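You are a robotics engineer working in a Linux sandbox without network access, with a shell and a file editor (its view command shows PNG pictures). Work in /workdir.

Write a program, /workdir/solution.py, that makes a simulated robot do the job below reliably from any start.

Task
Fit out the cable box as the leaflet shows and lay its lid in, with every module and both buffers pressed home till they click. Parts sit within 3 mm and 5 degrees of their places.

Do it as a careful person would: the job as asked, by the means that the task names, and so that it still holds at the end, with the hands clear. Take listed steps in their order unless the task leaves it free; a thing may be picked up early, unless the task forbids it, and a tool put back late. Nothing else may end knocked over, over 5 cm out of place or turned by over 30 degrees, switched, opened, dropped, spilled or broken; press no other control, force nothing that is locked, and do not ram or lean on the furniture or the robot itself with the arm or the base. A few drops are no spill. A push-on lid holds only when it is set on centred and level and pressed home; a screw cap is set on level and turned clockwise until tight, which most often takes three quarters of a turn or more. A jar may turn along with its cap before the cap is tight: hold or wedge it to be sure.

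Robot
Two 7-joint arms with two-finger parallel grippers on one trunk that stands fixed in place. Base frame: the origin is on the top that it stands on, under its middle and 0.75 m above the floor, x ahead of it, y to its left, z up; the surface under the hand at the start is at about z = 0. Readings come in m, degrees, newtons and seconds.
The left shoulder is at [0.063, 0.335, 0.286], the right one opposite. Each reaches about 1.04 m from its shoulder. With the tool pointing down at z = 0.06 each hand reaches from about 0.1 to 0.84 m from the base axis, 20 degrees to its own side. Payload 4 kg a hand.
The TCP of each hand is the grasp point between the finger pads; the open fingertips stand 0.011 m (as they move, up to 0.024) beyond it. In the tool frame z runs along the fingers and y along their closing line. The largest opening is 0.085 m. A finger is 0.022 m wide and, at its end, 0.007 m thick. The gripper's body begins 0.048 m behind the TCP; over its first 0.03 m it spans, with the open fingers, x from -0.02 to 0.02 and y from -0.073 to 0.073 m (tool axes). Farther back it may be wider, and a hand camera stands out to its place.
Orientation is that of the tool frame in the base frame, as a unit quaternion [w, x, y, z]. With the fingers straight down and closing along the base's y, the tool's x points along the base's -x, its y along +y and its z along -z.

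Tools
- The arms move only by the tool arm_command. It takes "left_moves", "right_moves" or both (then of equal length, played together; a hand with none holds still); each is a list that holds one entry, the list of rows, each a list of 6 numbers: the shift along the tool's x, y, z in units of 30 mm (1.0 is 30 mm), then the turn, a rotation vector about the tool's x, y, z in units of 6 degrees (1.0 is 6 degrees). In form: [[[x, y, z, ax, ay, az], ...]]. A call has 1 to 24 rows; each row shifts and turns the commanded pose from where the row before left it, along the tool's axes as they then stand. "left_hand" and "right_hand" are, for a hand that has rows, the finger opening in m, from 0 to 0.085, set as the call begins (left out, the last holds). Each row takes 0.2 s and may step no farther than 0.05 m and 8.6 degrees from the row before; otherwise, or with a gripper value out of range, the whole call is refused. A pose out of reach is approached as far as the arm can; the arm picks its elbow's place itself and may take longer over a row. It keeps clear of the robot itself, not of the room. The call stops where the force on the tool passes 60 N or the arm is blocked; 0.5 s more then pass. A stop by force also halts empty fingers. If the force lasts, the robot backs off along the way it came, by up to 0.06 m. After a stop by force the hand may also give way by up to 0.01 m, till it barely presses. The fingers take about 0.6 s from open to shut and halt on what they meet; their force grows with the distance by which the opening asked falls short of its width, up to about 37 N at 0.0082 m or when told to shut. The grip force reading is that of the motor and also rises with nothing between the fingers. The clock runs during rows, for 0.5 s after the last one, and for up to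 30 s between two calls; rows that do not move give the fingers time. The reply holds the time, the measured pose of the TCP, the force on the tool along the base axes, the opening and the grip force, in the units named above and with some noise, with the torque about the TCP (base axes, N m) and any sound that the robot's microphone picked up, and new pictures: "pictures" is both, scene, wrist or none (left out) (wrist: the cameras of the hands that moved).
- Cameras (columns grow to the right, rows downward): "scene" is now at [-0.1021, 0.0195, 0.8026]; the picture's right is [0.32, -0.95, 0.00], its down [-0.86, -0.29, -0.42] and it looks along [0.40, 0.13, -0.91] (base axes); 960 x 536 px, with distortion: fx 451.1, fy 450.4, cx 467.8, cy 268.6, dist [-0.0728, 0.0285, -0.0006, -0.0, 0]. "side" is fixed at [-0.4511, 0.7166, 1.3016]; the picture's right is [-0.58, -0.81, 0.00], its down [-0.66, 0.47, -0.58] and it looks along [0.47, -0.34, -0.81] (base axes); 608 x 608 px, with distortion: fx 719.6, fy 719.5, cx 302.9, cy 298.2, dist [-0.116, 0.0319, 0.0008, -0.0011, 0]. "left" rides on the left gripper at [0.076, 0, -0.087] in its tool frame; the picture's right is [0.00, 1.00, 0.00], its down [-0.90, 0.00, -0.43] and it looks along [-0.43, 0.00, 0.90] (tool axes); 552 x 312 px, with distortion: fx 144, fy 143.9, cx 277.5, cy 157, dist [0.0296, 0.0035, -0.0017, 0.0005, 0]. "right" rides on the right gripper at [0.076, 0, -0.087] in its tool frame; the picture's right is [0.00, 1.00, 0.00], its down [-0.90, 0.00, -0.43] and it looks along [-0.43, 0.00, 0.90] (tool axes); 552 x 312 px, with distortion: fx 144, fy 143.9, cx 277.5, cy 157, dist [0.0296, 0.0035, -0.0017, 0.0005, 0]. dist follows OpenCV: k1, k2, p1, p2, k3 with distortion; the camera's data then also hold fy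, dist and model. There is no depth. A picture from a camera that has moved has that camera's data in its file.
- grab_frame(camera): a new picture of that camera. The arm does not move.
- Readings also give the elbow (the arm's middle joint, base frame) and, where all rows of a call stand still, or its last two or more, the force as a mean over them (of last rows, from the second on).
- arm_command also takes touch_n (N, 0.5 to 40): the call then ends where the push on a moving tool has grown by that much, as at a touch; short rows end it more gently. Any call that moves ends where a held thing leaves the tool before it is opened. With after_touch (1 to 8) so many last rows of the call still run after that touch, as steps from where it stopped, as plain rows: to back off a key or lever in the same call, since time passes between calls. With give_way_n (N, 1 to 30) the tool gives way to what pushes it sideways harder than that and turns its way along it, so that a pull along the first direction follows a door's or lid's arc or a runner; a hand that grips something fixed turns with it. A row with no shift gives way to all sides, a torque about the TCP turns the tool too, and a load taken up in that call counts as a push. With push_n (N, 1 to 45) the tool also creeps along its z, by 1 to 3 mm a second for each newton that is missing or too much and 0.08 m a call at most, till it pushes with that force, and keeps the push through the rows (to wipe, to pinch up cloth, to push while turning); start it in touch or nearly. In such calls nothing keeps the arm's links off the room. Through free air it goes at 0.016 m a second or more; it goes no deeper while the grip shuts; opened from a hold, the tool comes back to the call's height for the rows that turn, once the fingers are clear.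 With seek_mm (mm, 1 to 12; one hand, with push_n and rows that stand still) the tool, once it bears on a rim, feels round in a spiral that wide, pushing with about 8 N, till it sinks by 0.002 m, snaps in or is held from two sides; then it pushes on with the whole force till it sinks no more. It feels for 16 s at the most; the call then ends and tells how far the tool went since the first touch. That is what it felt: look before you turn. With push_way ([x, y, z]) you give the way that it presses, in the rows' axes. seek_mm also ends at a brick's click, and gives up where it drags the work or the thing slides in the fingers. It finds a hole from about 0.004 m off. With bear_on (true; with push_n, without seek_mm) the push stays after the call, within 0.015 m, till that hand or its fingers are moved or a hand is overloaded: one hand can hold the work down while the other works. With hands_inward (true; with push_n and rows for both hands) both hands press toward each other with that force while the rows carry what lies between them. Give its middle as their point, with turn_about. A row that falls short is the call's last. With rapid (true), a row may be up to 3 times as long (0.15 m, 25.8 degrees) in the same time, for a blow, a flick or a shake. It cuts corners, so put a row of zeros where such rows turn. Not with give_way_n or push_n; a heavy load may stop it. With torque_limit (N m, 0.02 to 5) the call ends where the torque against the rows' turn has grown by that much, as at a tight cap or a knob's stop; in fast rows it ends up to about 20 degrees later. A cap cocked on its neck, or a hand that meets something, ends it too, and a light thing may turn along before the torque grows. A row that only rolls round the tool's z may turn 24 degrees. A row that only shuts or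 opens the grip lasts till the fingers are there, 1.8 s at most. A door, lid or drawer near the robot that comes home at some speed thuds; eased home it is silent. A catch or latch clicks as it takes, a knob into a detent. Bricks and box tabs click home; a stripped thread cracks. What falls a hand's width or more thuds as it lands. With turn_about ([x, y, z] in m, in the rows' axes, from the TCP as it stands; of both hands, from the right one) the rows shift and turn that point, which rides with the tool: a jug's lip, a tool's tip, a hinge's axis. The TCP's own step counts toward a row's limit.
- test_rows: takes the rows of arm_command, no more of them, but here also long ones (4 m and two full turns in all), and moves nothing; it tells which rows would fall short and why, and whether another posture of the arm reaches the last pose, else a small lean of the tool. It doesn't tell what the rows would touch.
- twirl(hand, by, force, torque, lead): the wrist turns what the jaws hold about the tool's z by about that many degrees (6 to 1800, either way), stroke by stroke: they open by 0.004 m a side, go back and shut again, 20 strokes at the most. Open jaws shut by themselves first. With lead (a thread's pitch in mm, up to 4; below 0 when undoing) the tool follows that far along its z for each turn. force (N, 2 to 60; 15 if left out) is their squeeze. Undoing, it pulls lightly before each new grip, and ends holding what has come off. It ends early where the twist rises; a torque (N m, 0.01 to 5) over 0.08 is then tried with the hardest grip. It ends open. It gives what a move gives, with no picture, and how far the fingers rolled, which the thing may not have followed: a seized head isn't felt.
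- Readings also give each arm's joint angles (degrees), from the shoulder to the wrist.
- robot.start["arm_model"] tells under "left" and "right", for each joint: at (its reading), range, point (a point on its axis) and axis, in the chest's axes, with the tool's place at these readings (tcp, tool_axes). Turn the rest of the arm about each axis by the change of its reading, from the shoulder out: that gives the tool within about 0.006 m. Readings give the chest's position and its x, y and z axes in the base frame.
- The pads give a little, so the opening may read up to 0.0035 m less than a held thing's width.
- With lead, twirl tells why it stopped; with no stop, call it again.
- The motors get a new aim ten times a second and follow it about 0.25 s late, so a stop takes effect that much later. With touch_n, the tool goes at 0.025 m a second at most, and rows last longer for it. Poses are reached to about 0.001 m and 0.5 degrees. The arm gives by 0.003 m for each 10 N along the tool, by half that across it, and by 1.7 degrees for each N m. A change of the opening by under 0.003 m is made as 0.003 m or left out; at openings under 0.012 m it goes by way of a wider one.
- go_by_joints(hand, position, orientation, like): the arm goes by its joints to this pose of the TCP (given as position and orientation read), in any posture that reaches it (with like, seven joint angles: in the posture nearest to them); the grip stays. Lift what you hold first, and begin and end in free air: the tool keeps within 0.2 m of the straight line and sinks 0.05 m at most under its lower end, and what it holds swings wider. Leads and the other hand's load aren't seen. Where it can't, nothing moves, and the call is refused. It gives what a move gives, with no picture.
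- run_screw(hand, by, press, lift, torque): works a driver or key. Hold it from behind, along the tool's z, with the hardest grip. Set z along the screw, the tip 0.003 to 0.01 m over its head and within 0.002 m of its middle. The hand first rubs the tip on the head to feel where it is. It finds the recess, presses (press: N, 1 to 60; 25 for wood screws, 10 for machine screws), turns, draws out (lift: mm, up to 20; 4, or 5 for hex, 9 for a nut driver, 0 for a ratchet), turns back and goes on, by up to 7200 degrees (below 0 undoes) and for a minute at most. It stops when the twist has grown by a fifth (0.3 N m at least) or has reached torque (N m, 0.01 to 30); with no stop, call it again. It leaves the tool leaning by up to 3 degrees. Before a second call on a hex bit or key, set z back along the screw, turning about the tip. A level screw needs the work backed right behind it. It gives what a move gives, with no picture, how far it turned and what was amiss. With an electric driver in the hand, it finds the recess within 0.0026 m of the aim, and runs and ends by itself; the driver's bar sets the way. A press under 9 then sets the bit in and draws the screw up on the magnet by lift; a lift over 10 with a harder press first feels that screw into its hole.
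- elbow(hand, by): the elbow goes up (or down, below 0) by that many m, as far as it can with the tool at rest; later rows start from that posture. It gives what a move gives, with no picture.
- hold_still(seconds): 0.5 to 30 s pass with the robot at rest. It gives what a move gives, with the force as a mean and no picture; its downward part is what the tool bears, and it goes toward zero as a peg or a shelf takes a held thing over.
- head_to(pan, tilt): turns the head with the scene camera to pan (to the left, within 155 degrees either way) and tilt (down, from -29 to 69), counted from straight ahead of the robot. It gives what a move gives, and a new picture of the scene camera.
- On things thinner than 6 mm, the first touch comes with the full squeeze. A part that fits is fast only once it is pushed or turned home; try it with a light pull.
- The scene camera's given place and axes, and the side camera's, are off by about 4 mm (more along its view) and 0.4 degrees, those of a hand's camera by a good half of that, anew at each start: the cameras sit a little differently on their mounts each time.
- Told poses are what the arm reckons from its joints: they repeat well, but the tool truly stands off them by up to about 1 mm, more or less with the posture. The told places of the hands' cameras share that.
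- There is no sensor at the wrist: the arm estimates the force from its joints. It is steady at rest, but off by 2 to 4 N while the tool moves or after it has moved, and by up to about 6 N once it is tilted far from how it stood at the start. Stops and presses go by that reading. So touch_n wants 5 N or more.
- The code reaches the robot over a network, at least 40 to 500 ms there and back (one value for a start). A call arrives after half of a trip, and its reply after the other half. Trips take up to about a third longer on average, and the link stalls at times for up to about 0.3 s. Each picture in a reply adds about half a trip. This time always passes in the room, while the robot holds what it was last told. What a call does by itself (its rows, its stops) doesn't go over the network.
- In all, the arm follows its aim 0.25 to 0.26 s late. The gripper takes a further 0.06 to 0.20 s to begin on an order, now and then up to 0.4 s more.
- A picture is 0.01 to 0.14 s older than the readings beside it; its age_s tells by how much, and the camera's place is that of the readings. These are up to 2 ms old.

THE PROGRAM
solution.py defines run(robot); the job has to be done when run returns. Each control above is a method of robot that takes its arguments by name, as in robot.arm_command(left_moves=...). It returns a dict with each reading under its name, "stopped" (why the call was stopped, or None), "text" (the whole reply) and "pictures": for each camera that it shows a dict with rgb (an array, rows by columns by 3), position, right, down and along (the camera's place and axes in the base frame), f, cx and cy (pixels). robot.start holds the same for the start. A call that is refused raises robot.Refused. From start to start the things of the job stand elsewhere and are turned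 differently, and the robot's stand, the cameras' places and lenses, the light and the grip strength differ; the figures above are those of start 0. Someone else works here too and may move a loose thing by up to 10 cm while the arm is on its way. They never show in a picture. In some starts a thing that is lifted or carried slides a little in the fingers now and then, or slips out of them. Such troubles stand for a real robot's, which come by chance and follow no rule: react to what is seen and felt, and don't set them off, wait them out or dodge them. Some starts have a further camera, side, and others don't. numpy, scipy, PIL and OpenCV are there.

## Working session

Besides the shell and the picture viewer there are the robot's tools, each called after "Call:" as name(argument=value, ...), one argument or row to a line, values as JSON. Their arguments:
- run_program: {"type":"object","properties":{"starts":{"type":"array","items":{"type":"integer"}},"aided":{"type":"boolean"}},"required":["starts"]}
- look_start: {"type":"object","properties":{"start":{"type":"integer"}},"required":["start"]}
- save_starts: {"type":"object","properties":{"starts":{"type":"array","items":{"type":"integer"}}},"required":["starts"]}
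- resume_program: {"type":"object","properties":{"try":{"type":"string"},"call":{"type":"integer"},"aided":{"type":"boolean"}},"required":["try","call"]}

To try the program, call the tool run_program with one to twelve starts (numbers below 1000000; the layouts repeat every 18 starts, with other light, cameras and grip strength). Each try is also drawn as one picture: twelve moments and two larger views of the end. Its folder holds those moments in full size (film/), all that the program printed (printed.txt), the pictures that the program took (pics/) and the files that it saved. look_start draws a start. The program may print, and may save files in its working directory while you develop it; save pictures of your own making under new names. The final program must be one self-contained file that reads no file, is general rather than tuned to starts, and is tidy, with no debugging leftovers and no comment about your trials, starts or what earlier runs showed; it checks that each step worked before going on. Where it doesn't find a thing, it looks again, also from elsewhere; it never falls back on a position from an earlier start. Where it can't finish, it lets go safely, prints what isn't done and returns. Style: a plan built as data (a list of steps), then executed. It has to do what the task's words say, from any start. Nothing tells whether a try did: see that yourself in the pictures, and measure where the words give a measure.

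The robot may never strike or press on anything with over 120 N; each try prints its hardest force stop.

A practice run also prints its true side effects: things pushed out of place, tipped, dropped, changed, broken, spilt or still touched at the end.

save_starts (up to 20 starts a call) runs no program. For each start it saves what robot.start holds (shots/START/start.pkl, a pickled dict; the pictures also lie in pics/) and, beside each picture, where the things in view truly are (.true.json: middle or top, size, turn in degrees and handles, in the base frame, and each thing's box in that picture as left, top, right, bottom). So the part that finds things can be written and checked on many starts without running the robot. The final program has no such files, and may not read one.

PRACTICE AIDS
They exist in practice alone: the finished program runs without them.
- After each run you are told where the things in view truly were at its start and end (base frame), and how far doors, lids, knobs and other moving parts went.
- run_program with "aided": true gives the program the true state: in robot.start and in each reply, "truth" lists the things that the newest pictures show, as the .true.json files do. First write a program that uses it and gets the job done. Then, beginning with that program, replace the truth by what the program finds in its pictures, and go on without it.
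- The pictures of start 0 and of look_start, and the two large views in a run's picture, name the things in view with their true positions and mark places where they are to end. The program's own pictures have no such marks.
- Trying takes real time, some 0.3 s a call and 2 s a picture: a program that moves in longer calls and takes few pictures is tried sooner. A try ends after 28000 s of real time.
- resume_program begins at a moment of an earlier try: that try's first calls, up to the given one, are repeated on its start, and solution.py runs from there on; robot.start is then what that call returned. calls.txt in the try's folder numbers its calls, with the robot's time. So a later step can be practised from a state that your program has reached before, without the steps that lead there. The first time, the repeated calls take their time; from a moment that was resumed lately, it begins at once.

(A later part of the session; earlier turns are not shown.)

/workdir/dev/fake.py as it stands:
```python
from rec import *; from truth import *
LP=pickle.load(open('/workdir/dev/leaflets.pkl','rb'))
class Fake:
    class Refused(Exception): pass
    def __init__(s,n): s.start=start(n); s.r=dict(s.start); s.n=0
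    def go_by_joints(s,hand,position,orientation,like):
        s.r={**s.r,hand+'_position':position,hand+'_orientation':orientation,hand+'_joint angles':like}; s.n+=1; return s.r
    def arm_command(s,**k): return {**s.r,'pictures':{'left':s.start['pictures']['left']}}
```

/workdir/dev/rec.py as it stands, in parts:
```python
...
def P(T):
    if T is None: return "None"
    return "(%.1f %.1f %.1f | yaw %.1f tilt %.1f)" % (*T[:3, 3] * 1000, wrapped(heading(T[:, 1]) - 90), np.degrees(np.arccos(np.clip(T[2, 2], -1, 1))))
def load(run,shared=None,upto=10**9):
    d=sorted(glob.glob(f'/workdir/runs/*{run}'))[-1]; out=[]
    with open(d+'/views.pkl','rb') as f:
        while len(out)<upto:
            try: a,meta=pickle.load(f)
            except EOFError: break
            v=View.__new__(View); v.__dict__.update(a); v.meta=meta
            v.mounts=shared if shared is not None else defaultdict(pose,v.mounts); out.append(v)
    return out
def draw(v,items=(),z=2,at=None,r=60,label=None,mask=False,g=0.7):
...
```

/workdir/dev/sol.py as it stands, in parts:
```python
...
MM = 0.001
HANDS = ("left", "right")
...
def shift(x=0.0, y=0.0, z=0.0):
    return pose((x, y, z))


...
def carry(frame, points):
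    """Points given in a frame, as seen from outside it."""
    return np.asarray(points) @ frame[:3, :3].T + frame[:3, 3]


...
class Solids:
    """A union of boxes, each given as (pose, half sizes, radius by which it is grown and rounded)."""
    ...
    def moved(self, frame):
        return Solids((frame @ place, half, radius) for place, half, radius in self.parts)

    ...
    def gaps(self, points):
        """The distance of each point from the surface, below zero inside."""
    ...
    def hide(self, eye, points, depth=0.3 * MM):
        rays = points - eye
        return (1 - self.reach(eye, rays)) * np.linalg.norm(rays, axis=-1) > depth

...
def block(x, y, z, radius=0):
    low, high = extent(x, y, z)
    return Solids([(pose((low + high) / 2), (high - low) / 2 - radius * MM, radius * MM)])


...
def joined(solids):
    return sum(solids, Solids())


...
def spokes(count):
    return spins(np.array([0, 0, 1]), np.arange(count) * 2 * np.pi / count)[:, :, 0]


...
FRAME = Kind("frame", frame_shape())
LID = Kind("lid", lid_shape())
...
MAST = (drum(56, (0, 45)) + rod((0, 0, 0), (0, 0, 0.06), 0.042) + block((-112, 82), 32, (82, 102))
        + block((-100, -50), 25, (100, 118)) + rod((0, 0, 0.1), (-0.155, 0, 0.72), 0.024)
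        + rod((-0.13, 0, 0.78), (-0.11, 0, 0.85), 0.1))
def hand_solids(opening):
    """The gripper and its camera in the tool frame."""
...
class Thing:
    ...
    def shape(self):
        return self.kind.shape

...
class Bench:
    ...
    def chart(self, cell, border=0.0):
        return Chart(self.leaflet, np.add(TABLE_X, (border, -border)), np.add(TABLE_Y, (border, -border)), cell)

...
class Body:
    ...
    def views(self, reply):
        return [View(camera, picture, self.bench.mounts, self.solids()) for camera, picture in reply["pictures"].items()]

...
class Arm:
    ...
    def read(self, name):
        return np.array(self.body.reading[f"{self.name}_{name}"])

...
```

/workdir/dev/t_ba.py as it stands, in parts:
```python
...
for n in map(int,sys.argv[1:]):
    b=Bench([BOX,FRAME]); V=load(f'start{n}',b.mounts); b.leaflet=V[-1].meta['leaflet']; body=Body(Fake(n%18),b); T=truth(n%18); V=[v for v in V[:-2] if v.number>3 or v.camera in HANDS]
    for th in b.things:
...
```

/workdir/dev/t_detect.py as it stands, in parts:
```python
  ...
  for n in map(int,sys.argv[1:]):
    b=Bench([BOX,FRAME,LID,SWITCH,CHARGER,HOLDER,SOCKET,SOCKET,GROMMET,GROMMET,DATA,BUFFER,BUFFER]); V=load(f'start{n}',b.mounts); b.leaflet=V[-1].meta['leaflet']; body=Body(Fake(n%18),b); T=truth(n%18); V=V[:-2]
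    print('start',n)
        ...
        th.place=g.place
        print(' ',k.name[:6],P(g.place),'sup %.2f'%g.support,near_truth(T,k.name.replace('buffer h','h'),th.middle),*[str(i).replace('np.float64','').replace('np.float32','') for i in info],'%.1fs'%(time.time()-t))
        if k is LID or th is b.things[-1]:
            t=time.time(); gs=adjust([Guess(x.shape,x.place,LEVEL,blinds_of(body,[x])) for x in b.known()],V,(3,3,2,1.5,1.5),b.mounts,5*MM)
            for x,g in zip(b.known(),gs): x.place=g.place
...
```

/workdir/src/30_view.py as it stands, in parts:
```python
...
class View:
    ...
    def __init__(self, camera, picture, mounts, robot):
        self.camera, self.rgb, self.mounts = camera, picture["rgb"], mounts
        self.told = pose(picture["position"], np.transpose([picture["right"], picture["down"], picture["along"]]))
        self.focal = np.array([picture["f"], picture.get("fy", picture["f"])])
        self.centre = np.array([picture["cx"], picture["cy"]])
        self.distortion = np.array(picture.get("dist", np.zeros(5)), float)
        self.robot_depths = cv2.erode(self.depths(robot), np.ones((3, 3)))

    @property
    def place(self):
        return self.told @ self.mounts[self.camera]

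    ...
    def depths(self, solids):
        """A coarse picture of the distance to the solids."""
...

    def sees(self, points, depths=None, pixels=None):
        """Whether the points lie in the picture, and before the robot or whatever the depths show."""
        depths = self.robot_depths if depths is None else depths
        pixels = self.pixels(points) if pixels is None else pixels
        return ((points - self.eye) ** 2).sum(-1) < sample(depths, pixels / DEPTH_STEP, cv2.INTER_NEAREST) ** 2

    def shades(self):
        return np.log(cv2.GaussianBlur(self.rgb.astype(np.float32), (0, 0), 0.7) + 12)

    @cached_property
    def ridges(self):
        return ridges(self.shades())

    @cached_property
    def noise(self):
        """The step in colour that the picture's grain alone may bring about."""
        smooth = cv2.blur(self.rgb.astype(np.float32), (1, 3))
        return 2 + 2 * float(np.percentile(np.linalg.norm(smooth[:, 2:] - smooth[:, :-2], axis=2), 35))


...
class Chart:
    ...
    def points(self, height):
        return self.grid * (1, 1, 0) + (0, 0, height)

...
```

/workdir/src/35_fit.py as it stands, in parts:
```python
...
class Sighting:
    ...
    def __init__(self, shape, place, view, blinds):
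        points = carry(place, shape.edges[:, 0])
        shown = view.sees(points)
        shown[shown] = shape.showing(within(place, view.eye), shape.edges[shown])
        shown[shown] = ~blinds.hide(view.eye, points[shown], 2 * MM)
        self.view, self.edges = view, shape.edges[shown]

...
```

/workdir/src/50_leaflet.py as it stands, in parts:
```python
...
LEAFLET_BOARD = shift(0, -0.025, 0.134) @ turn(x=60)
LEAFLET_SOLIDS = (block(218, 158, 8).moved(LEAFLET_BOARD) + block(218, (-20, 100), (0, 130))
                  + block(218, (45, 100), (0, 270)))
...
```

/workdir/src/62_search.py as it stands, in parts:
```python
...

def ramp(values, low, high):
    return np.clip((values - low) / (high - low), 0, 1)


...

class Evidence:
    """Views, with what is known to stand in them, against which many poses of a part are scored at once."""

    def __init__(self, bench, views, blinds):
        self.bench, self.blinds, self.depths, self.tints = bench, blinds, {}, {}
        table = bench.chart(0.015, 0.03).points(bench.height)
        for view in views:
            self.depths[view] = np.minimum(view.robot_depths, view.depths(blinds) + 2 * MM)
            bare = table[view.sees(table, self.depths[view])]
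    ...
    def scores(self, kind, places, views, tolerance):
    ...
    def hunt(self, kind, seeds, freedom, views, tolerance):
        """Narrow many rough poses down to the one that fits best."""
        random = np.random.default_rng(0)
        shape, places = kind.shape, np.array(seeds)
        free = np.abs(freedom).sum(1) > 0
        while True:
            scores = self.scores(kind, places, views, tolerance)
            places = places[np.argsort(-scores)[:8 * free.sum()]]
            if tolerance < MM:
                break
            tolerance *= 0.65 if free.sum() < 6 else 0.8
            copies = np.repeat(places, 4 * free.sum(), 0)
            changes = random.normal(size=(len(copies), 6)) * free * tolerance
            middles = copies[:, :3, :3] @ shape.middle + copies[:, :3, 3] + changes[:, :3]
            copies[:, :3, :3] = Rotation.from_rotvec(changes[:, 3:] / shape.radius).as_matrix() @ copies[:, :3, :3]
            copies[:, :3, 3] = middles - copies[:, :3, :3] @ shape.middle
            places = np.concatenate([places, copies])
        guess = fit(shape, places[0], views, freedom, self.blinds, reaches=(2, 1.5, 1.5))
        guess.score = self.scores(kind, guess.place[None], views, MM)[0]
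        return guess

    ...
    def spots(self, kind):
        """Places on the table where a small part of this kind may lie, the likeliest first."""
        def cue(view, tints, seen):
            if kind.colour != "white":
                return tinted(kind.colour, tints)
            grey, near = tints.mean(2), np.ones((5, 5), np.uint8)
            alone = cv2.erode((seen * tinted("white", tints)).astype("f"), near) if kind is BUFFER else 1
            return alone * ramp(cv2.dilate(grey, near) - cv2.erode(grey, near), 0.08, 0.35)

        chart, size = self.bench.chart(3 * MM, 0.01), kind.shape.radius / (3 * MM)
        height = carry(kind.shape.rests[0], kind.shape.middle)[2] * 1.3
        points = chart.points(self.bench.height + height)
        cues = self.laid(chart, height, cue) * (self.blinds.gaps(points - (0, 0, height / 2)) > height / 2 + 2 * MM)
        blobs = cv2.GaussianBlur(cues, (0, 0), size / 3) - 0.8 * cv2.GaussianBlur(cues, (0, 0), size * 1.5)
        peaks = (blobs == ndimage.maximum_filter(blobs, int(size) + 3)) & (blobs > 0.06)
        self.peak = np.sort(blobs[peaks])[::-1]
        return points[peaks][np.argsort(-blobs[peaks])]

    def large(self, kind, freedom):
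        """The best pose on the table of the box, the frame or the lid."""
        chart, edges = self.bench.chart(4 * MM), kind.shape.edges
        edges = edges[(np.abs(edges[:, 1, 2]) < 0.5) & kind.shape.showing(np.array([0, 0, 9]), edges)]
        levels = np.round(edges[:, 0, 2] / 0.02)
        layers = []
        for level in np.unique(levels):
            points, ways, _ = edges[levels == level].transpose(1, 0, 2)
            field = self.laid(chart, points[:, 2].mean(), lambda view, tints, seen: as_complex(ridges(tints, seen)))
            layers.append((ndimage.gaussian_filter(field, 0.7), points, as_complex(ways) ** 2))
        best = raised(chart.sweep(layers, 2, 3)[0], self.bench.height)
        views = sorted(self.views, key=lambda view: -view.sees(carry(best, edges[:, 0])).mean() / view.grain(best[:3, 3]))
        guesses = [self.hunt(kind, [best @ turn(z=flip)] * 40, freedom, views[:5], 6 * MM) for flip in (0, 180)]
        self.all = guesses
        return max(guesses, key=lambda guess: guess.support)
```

```bash
cd /workdir
python - <<'E'
s=open('src/50_leaflet.py').read()
a=s.index("LEAFLET_SOLIDS"); b=s.index("WALL =")
s=s[:a]+"LEAFLET_SOLIDS = block(218, 156, (-70, 7)).moved(LEAFLET_BOARD) + block(218, (-30, 100), (0, 120))\n"+s[b:]
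open('src/50_leaflet.py','w').write(s)

s=open('src/30_view.py').read()
s=s.replace('''        self.robot_depths = cv2.erode(self.depths(robot), np.ones((3, 3)))
''','''        self.robot = Solids((place, half, radius + MM) for place, half, radius in robot.parts)
''').replace('''    def sees(self''','''    @cached_property
    def robot_depths(self):
        return cv2.erode(self.depths(self.robot), np.ones((3, 3)))

    def frames(self, points):
        pixels = self.pixels(points)
        return ((pixels > 4) & (pixels < np.array(self.rgb.shape[1::-1]) - 5)).all(-1)

    def sees(self''')
open('src/30_view.py','w').write(s)

s=open('src/35_fit.py').read()
s=s.replace("shown = view.sees(points)","shown = view.frames(points)").replace("~blinds.hide(view.eye, points[shown], 2 * MM)","~(blinds.hide(view.eye, points[shown], 2 * MM) | view.robot.hide(view.eye, points[shown]))")
open('src/35_fit.py','w').write(s)

s=open('src/62_search.py').read()
a=s.index("        blobs = cv2.GaussianBlur(cues"); b=s.index("    def large")
s=s[:a]+'''        blobs = standing_out(cv2.GaussianBlur(cues, (0, 0), size / 4), 1.2 * size + 3)
        peaks = (blobs == ndimage.maximum_filter(blobs, int(2 * size) + 3)) & (blobs > 0.08)
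        self.peak = np.sort(blobs[peaks])[::-1]
        return points[peaks][np.argsort(-blobs[peaks])]

'''+s[b:]
s=s.replace('''class Evidence:''','''def standing_out(values, reach):
    """By how much each cell of a map exceeds its surroundings, where it is not part of a line or a border."""
    sides = [ndimage.shift(values, spoke[:2] * reach, order=0, mode="nearest") for spoke in spokes(24)]
    return values - np.minimum(sides[:12], sides[12:]).max(0)


class Evidence:''')
s=s.replace('''        guess.score = self.scores(kind, guess.place[None], views, MM)[0]
''','''        if self.blinds.gaps(carry(guess.place, shape.edges[:, 0])).min() > -OVERLAP:
            guess.score = np.sqrt(max(self.scores(kind, guess.place[None], views, MM)[0], 0) * guess.support)
''').replace("def ramp(","OVERLAP = 8 * MM\n\n\ndef ramp(")
s=s.replace("            layers.append((ndimage.gaussian_filter(field, 0.7),","            layers.append((ndimage.gaussian_filter(field * vacant, 0.7),")
s=s.replace("        layers = []\n","        layers, vacant = [], self.blinds.gaps(chart.points(self.bench.height + 10 * MM)) > 7.5 * MM\n")
open('src/62_search.py','w').write(s)

s=open('dev/rec.py').read()
s=s.replace("v.meta=meta\n","v.meta=meta\n            if 'robot' not in a: v.robot=MAST+joined(hand_solids(meta['openings'][h]).moved(meta['tools'][h]) for h in HANDS)\n")
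open('dev/rec.py','w').write(s)
s=open('dev/t_detect.py').read()
s=s.replace("V=V[:-2]","V=[v for v in V[:-2] if v.number>3 or v.camera in HANDS]").replace("if k is LID or","if k is FRAME or").replace("(3,3,2,1.5,1.5),b.mounts,5*MM","(6,5,4,3,2,1.5,1.5),b.mounts,3*MM")
s=s.replace("print(' ',k.name[:6],P(g.place),","print(' ',k.name[:6],P(g.place).split('|')[1],")
open('dev/t_detect.py','w').write(s)
E
python dev/build.py; cd dev; python t_detect.py 108 111 112 113 | grep -v BA
```

```text
start 108
  box  yaw -90.5 tilt 0.0) sup 0.54 [-3, 0, -5] yaw -90.0 ((0.54), (0.47)) ((0.27), (0.23)) 1.7s
  frame  yaw -88.7 tilt 0.0) sup 0.70 [1, -3, -5] yaw -89.0 ((0.7), (0.52)) ((0.45), (0.35)) 1.2s
  lid  yaw 91.1 tilt 0.0) sup 0.70 [1, -1, -2] yaw -89.0 ((0.7), (0.54)) ((0.7), (0.56)) 1.0s
  switch  yaw -169.3 tilt 0.0) sup 0.91 [0, 0, -2] yaw 101.0 0.91:74,37,36,52 0.7s
  charge  yaw 53.2 tilt 0.0) sup 0.97 [0, 0, -2] yaw -127.0 0.67:63,28,28,39 0.7s
  buffer  yaw 91.2 tilt 0.0) sup 0.93 [1, 0, -2] yaw -89.0 0.77:66,35 0.7s
  socket  yaw -113.6 tilt 0.0) sup 0.91 [0, 1, -2] yaw 66.0 0.89:68,26,33,43 0.80:62,23,27,44 0.76:12,14,14,15 0.55:21,11,14,22 1.7s
  socket  yaw 51.2 tilt 0.0) sup 0.94 [0, 0, -2] yaw -129.0 0.80:62,23,25,44 0.76:12,14,14,15 0.55:21,11,14,22 0.41:0,0,0,0 1.7s
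  gromme  yaw -154.7 tilt 0.0) sup 0.79 [1, 0, -2] yaw 25.0 0.86:55,37,32,47 0.67:19,19,17,19 0.47:44,0,31,38 0.47:13,12,7,14 1.6s
  gromme  yaw 18.6 tilt 0.0) sup 0.84 [0, 0, -2] yaw 19.0 0.67:19,19,17,19 0.47:44,0,31,38 0.47:13,12,7,14 0.46:15,0,13,17 1.5s
  data m  yaw -3.9 tilt 0.0) sup 0.86 [0, 0, -2] yaw 176.0 0.72:11,11,9,10 0.72:68,27,26,38 0.66:22,16,16,21 0.62:21,26,22,24 1.7s
  buffer  yaw 11.3 tilt 180.0) sup 0.56 [8, 0, 1] yaw -175.0 0.70:6,9 0.63:18,22 0.62:21,29 0.55:15,23 0.9s
  buffer  yaw -94.3 tilt 180.0) sup 0.39 [-163, -152, 1] yaw -175.0 0.70:6,9 0.63:18,22 0.55:15,23 0.54:15,17 0.8s
start 111
  box  yaw -46.2 tilt 0.0) sup 0.55 [-2, 1, 1] yaw -46.0 ((0.55), (0.43)) ((0.26), (0.21)) 1.6s
  frame  yaw -53.5 tilt 0.0) sup 0.60 [-3, 3, 1] yaw -54.0 ((0.6), (0.47)) ((0.51), (0.4)) 1.0s
  lid  yaw 130.1 tilt 0.0) sup 0.75 [-1, -2, -2] yaw -50.0 ((0.75), (0.61)) ((0.75), (0.58)) 1.0s
  switch  yaw -3.9 tilt 0.0) sup 0.88 [0, -1, -2] yaw 176.0 0.85:66,23,25,44 0.7s
  charge  yaw -134.0 tilt 0.0) sup 0.90 [-1, 0, -2] yaw -134.0 0.87:66,28,31,39 0.8s
  buffer  yaw 130.3 tilt 0.0) sup 0.91 [0, 0, -2] yaw -50.0 0.79:67,15 0.6s
  socket  yaw 15.7 tilt 0.0) sup 0.82 [-1, -1, -2] yaw -164.0 0.90:64,21,29,41 0.78:57,25,25,37 0.67:14,15,14,13 0.64:12,11,11,15 1.7s
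  socket  yaw -158.1 tilt 0.0) sup 0.84 [-2, -1, -2] yaw 23.0 0.78:57,25,25,37 0.67:13,15,14,13 0.64:11,11,11,15 0.43:0,0,0,0 1.8s
  gromme  yaw -96.3 tilt 0.0) sup 0.92 [0, 0, -2] yaw -96.0 0.78:59,20,28,49 0.77:65,28,34,53 0.53:20,0,17,19 0.52:21,0,19,21 1.6s
  gromme  yaw -147.6 tilt 0.0) sup 0.86 [-1, 0, -2] yaw -147.0 0.78:59,21,28,49 0.53:20,0,17,19 0.52:21,0,19,21 0.48:18,17,18,19 1.4s
  data m  yaw 127.0 tilt 90.0) sup 0.50 [-62, 959, 4] yaw -54.0 0.64:0,15,17,0 0.64:36,38,41,33 0.63:9,7,6,9 0.59:19,19,12,19 1.7s
  buffer  yaw 93.0 tilt 180.0) sup 0.66 [-3, -1, 1] yaw -157.0 0.85:27,25 0.85:38,42 0.64:20,21 0.58:17,13 1.0s
  buffer  yaw -119.6 tilt 90.0) sup 0.42 [-13, 2, -2] yaw 168.0 0.85:27,25 0.64:20,21 0.58:17,13 0.58:15,8 1.0s
start 112
  box  yaw 47.0 tilt 0.0) sup 0.43 [23, -15, -3] yaw -134.0 ((0.43), (0.34)) ((0.26), (0.21)) 1.6s
  frame  yaw -49.4 tilt 0.0) sup 0.63 [-5, -1, -3] yaw -49.0 ((0.63), (0.47)) ((0.44), (0.33)) 1.1s
  lid  yaw -50.2 tilt 0.0) sup 0.70 [0, 0, -3] yaw -50.0 ((0.7), (0.52)) ((0.7), (0.52)) 0.9s
  switch  yaw 90.0 tilt 0.0) sup 0.90 [0, 1, -4] yaw 90.0 0.94:66,33,35,44 0.6s
  charge  yaw -151.9 tilt 0.0) sup 0.79 [0, 0, -4] yaw 28.0 0.88:58,33,37,38 0.7s
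  buffer  yaw 129.7 tilt 0.0) sup 0.90  0.70:63,17 0.11:25,18 0.8s
  socket  yaw 26.6 tilt 0.0) sup 0.93 [0, 0, -4] yaw -153.0 0.87:68,33,36,44 0.79:60,21,26,42 0.75:17,17,16,17 0.73:15,14,16,16 1.5s
  socket  yaw -47.3 tilt 0.0) sup 0.83 [0, 0, -4] yaw -47.0 0.79:60,21,26,42 0.75:17,17,16,18 0.73:15,14,16,16 0.66:22,30,26,15 1.4s
  gromme  yaw -2.8 tilt 0.0) sup 0.86 [0, -1, -3] yaw 178.0 0.83:63,27,27,53 0.82:47,28,25,33 0.56:18,22,23,19 0.54:20,37,35,22 1.3s
  gromme  yaw 90.7 tilt 0.0) sup 0.85 [-1, -3, -3] yaw 90.0 0.82:47,28,25,33 0.56:18,22,23,19 0.54:20,37,35,22 0.53:15,9,9,7 1.4s
  data m  yaw -40.0 tilt 0.0) sup 0.93 [0, 0, -4] yaw -40.0 0.74:17,16,15,17 0.70:70,24,28,39 0.57:0,22,20,19 0.56:16,11,9,14 1.6s
  buffer  yaw -71.5 tilt 90.0) sup 0.59 [248, -139, -4] yaw 80.0 0.67:33,28 0.64:34,25 0.63:30,25 0.54:21,20 1.0s
  buffer  yaw -106.8 tilt 90.0) sup 0.62 [144, 5, -4] yaw 80.0 0.67:33,28 0.63:30,25 0.54:21,20 0.53:23,20 0.9s
start 113
  box  yaw -51.1 tilt 0.0) sup 0.75 [0, -1, -3] yaw -51.0 ((0.75), (0.53)) ((0.39), (0.28)) 1.7s
  frame  yaw -50.6 tilt 0.0) sup 0.65 [1, 0, -3] yaw -50.0 ((0.65), (0.48)) ((0.45), (0.37)) 1.1s
  lid  yaw 129.0 tilt 0.0) sup 0.84 [0, 0, -2] yaw -51.0 ((0.84), (0.63)) ((0.84), (0.62)) 1.0s
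  switch  yaw -33.1 tilt 0.0) sup 0.95 [0, 0, -2] yaw 147.0 0.93:75,35,39,42 0.7s
  charge  yaw -176.6 tilt 0.0) sup 0.95 [0, 0, -2] yaw -177.0 0.74:72,29,32,40 0.7s
  buffer  yaw -50.6 tilt 90.0) sup 0.96 [0, -1, -2] yaw -50.0 0.43:24,61 0.6s
  socket  yaw -82.4 tilt 0.0) sup 0.95 [0, 0, -2] yaw 98.0 0.86:72,28,29,43 0.75:55,25,22,37 0.73:11,19,17,12 0.70:11,17,17,13 1.7s
  socket  yaw -11.0 tilt 0.0) sup 0.76 [0, 0, -2] yaw -11.0 0.75:55,25,22,37 0.73:11,19,17,12 0.70:11,17,17,13 0.41:0,18,0,0 1.5s
  gromme  yaw -120.9 tilt 0.0) sup 0.89 [1, -1, -2] yaw 59.0 0.84:61,28,38,50 0.81:62,32,39,52 0.48:22,21,18,23 0.43:19,0,16,21 1.4s
  gromme  yaw -170.6 tilt 0.0) sup 0.91 [1, -1, -2] yaw 10.0 0.84:61,27,38,50 0.48:22,21,18,23 0.43:19,0,14,21 0.42:20,19,13,18 1.4s
  data m  yaw 33.0 tilt 0.0) sup 0.85 [1, -1, -2] yaw -57.0 0.69:64,25,29,40 0.60:14,15,11,0 0.58:0,0,9,0 0.55:26,25,20,28 1.4s
  buffer  yaw 129.8 tilt 90.0) sup 0.77 [1, -1, -3] yaw 128.0 0.84:38,29 0.72:38,33 0.68:26,17 0.65:35,15 0.8s
  buffer  yaw 90.6 tilt 90.0) sup 0.74 [1, 0, -3] yaw 91.0 0.84:38,29 0.68:26,17 0.65:35,15 0.62:13,9 0.8s
```

```bash
cd /workdir && wc -l src/*.py dev/*.py
```

```text
    96 src/10_geometry.py
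    87 src/20_solids.py
   177 src/25_shapes.py
   122 src/30_view.py
   114 src/35_fit.py
    62 src/40_chain.py
   114 src/45_planner.py
    48 src/50_leaflet.py
    54 src/52_bench.py
   142 src/55_arm.py
    57 src/60_survey.py
   153 src/62_search.py
   105 dev/ba.py
     5 dev/ba1.py
    49 dev/base0.py
     7 dev/build.py
   261 dev/exp3.py
    22 dev/exp_common.py
     8 dev/fake.py
    33 dev/harness.py
    39 dev/leaf.py
    32 dev/rec.py
    12 dev/show_starts.py
  1248 dev/sol.py
    11 dev/t1.py
    10 dev/t_ba.py
    28 dev/t_detect.py
    16 dev/t_leaf.py
    17 dev/t_mosaic.py
     4 dev/t_route.py
     9 dev/truth.py
    41 dev/vis.py
     7 dev/x_survey.py
  3190 total
```

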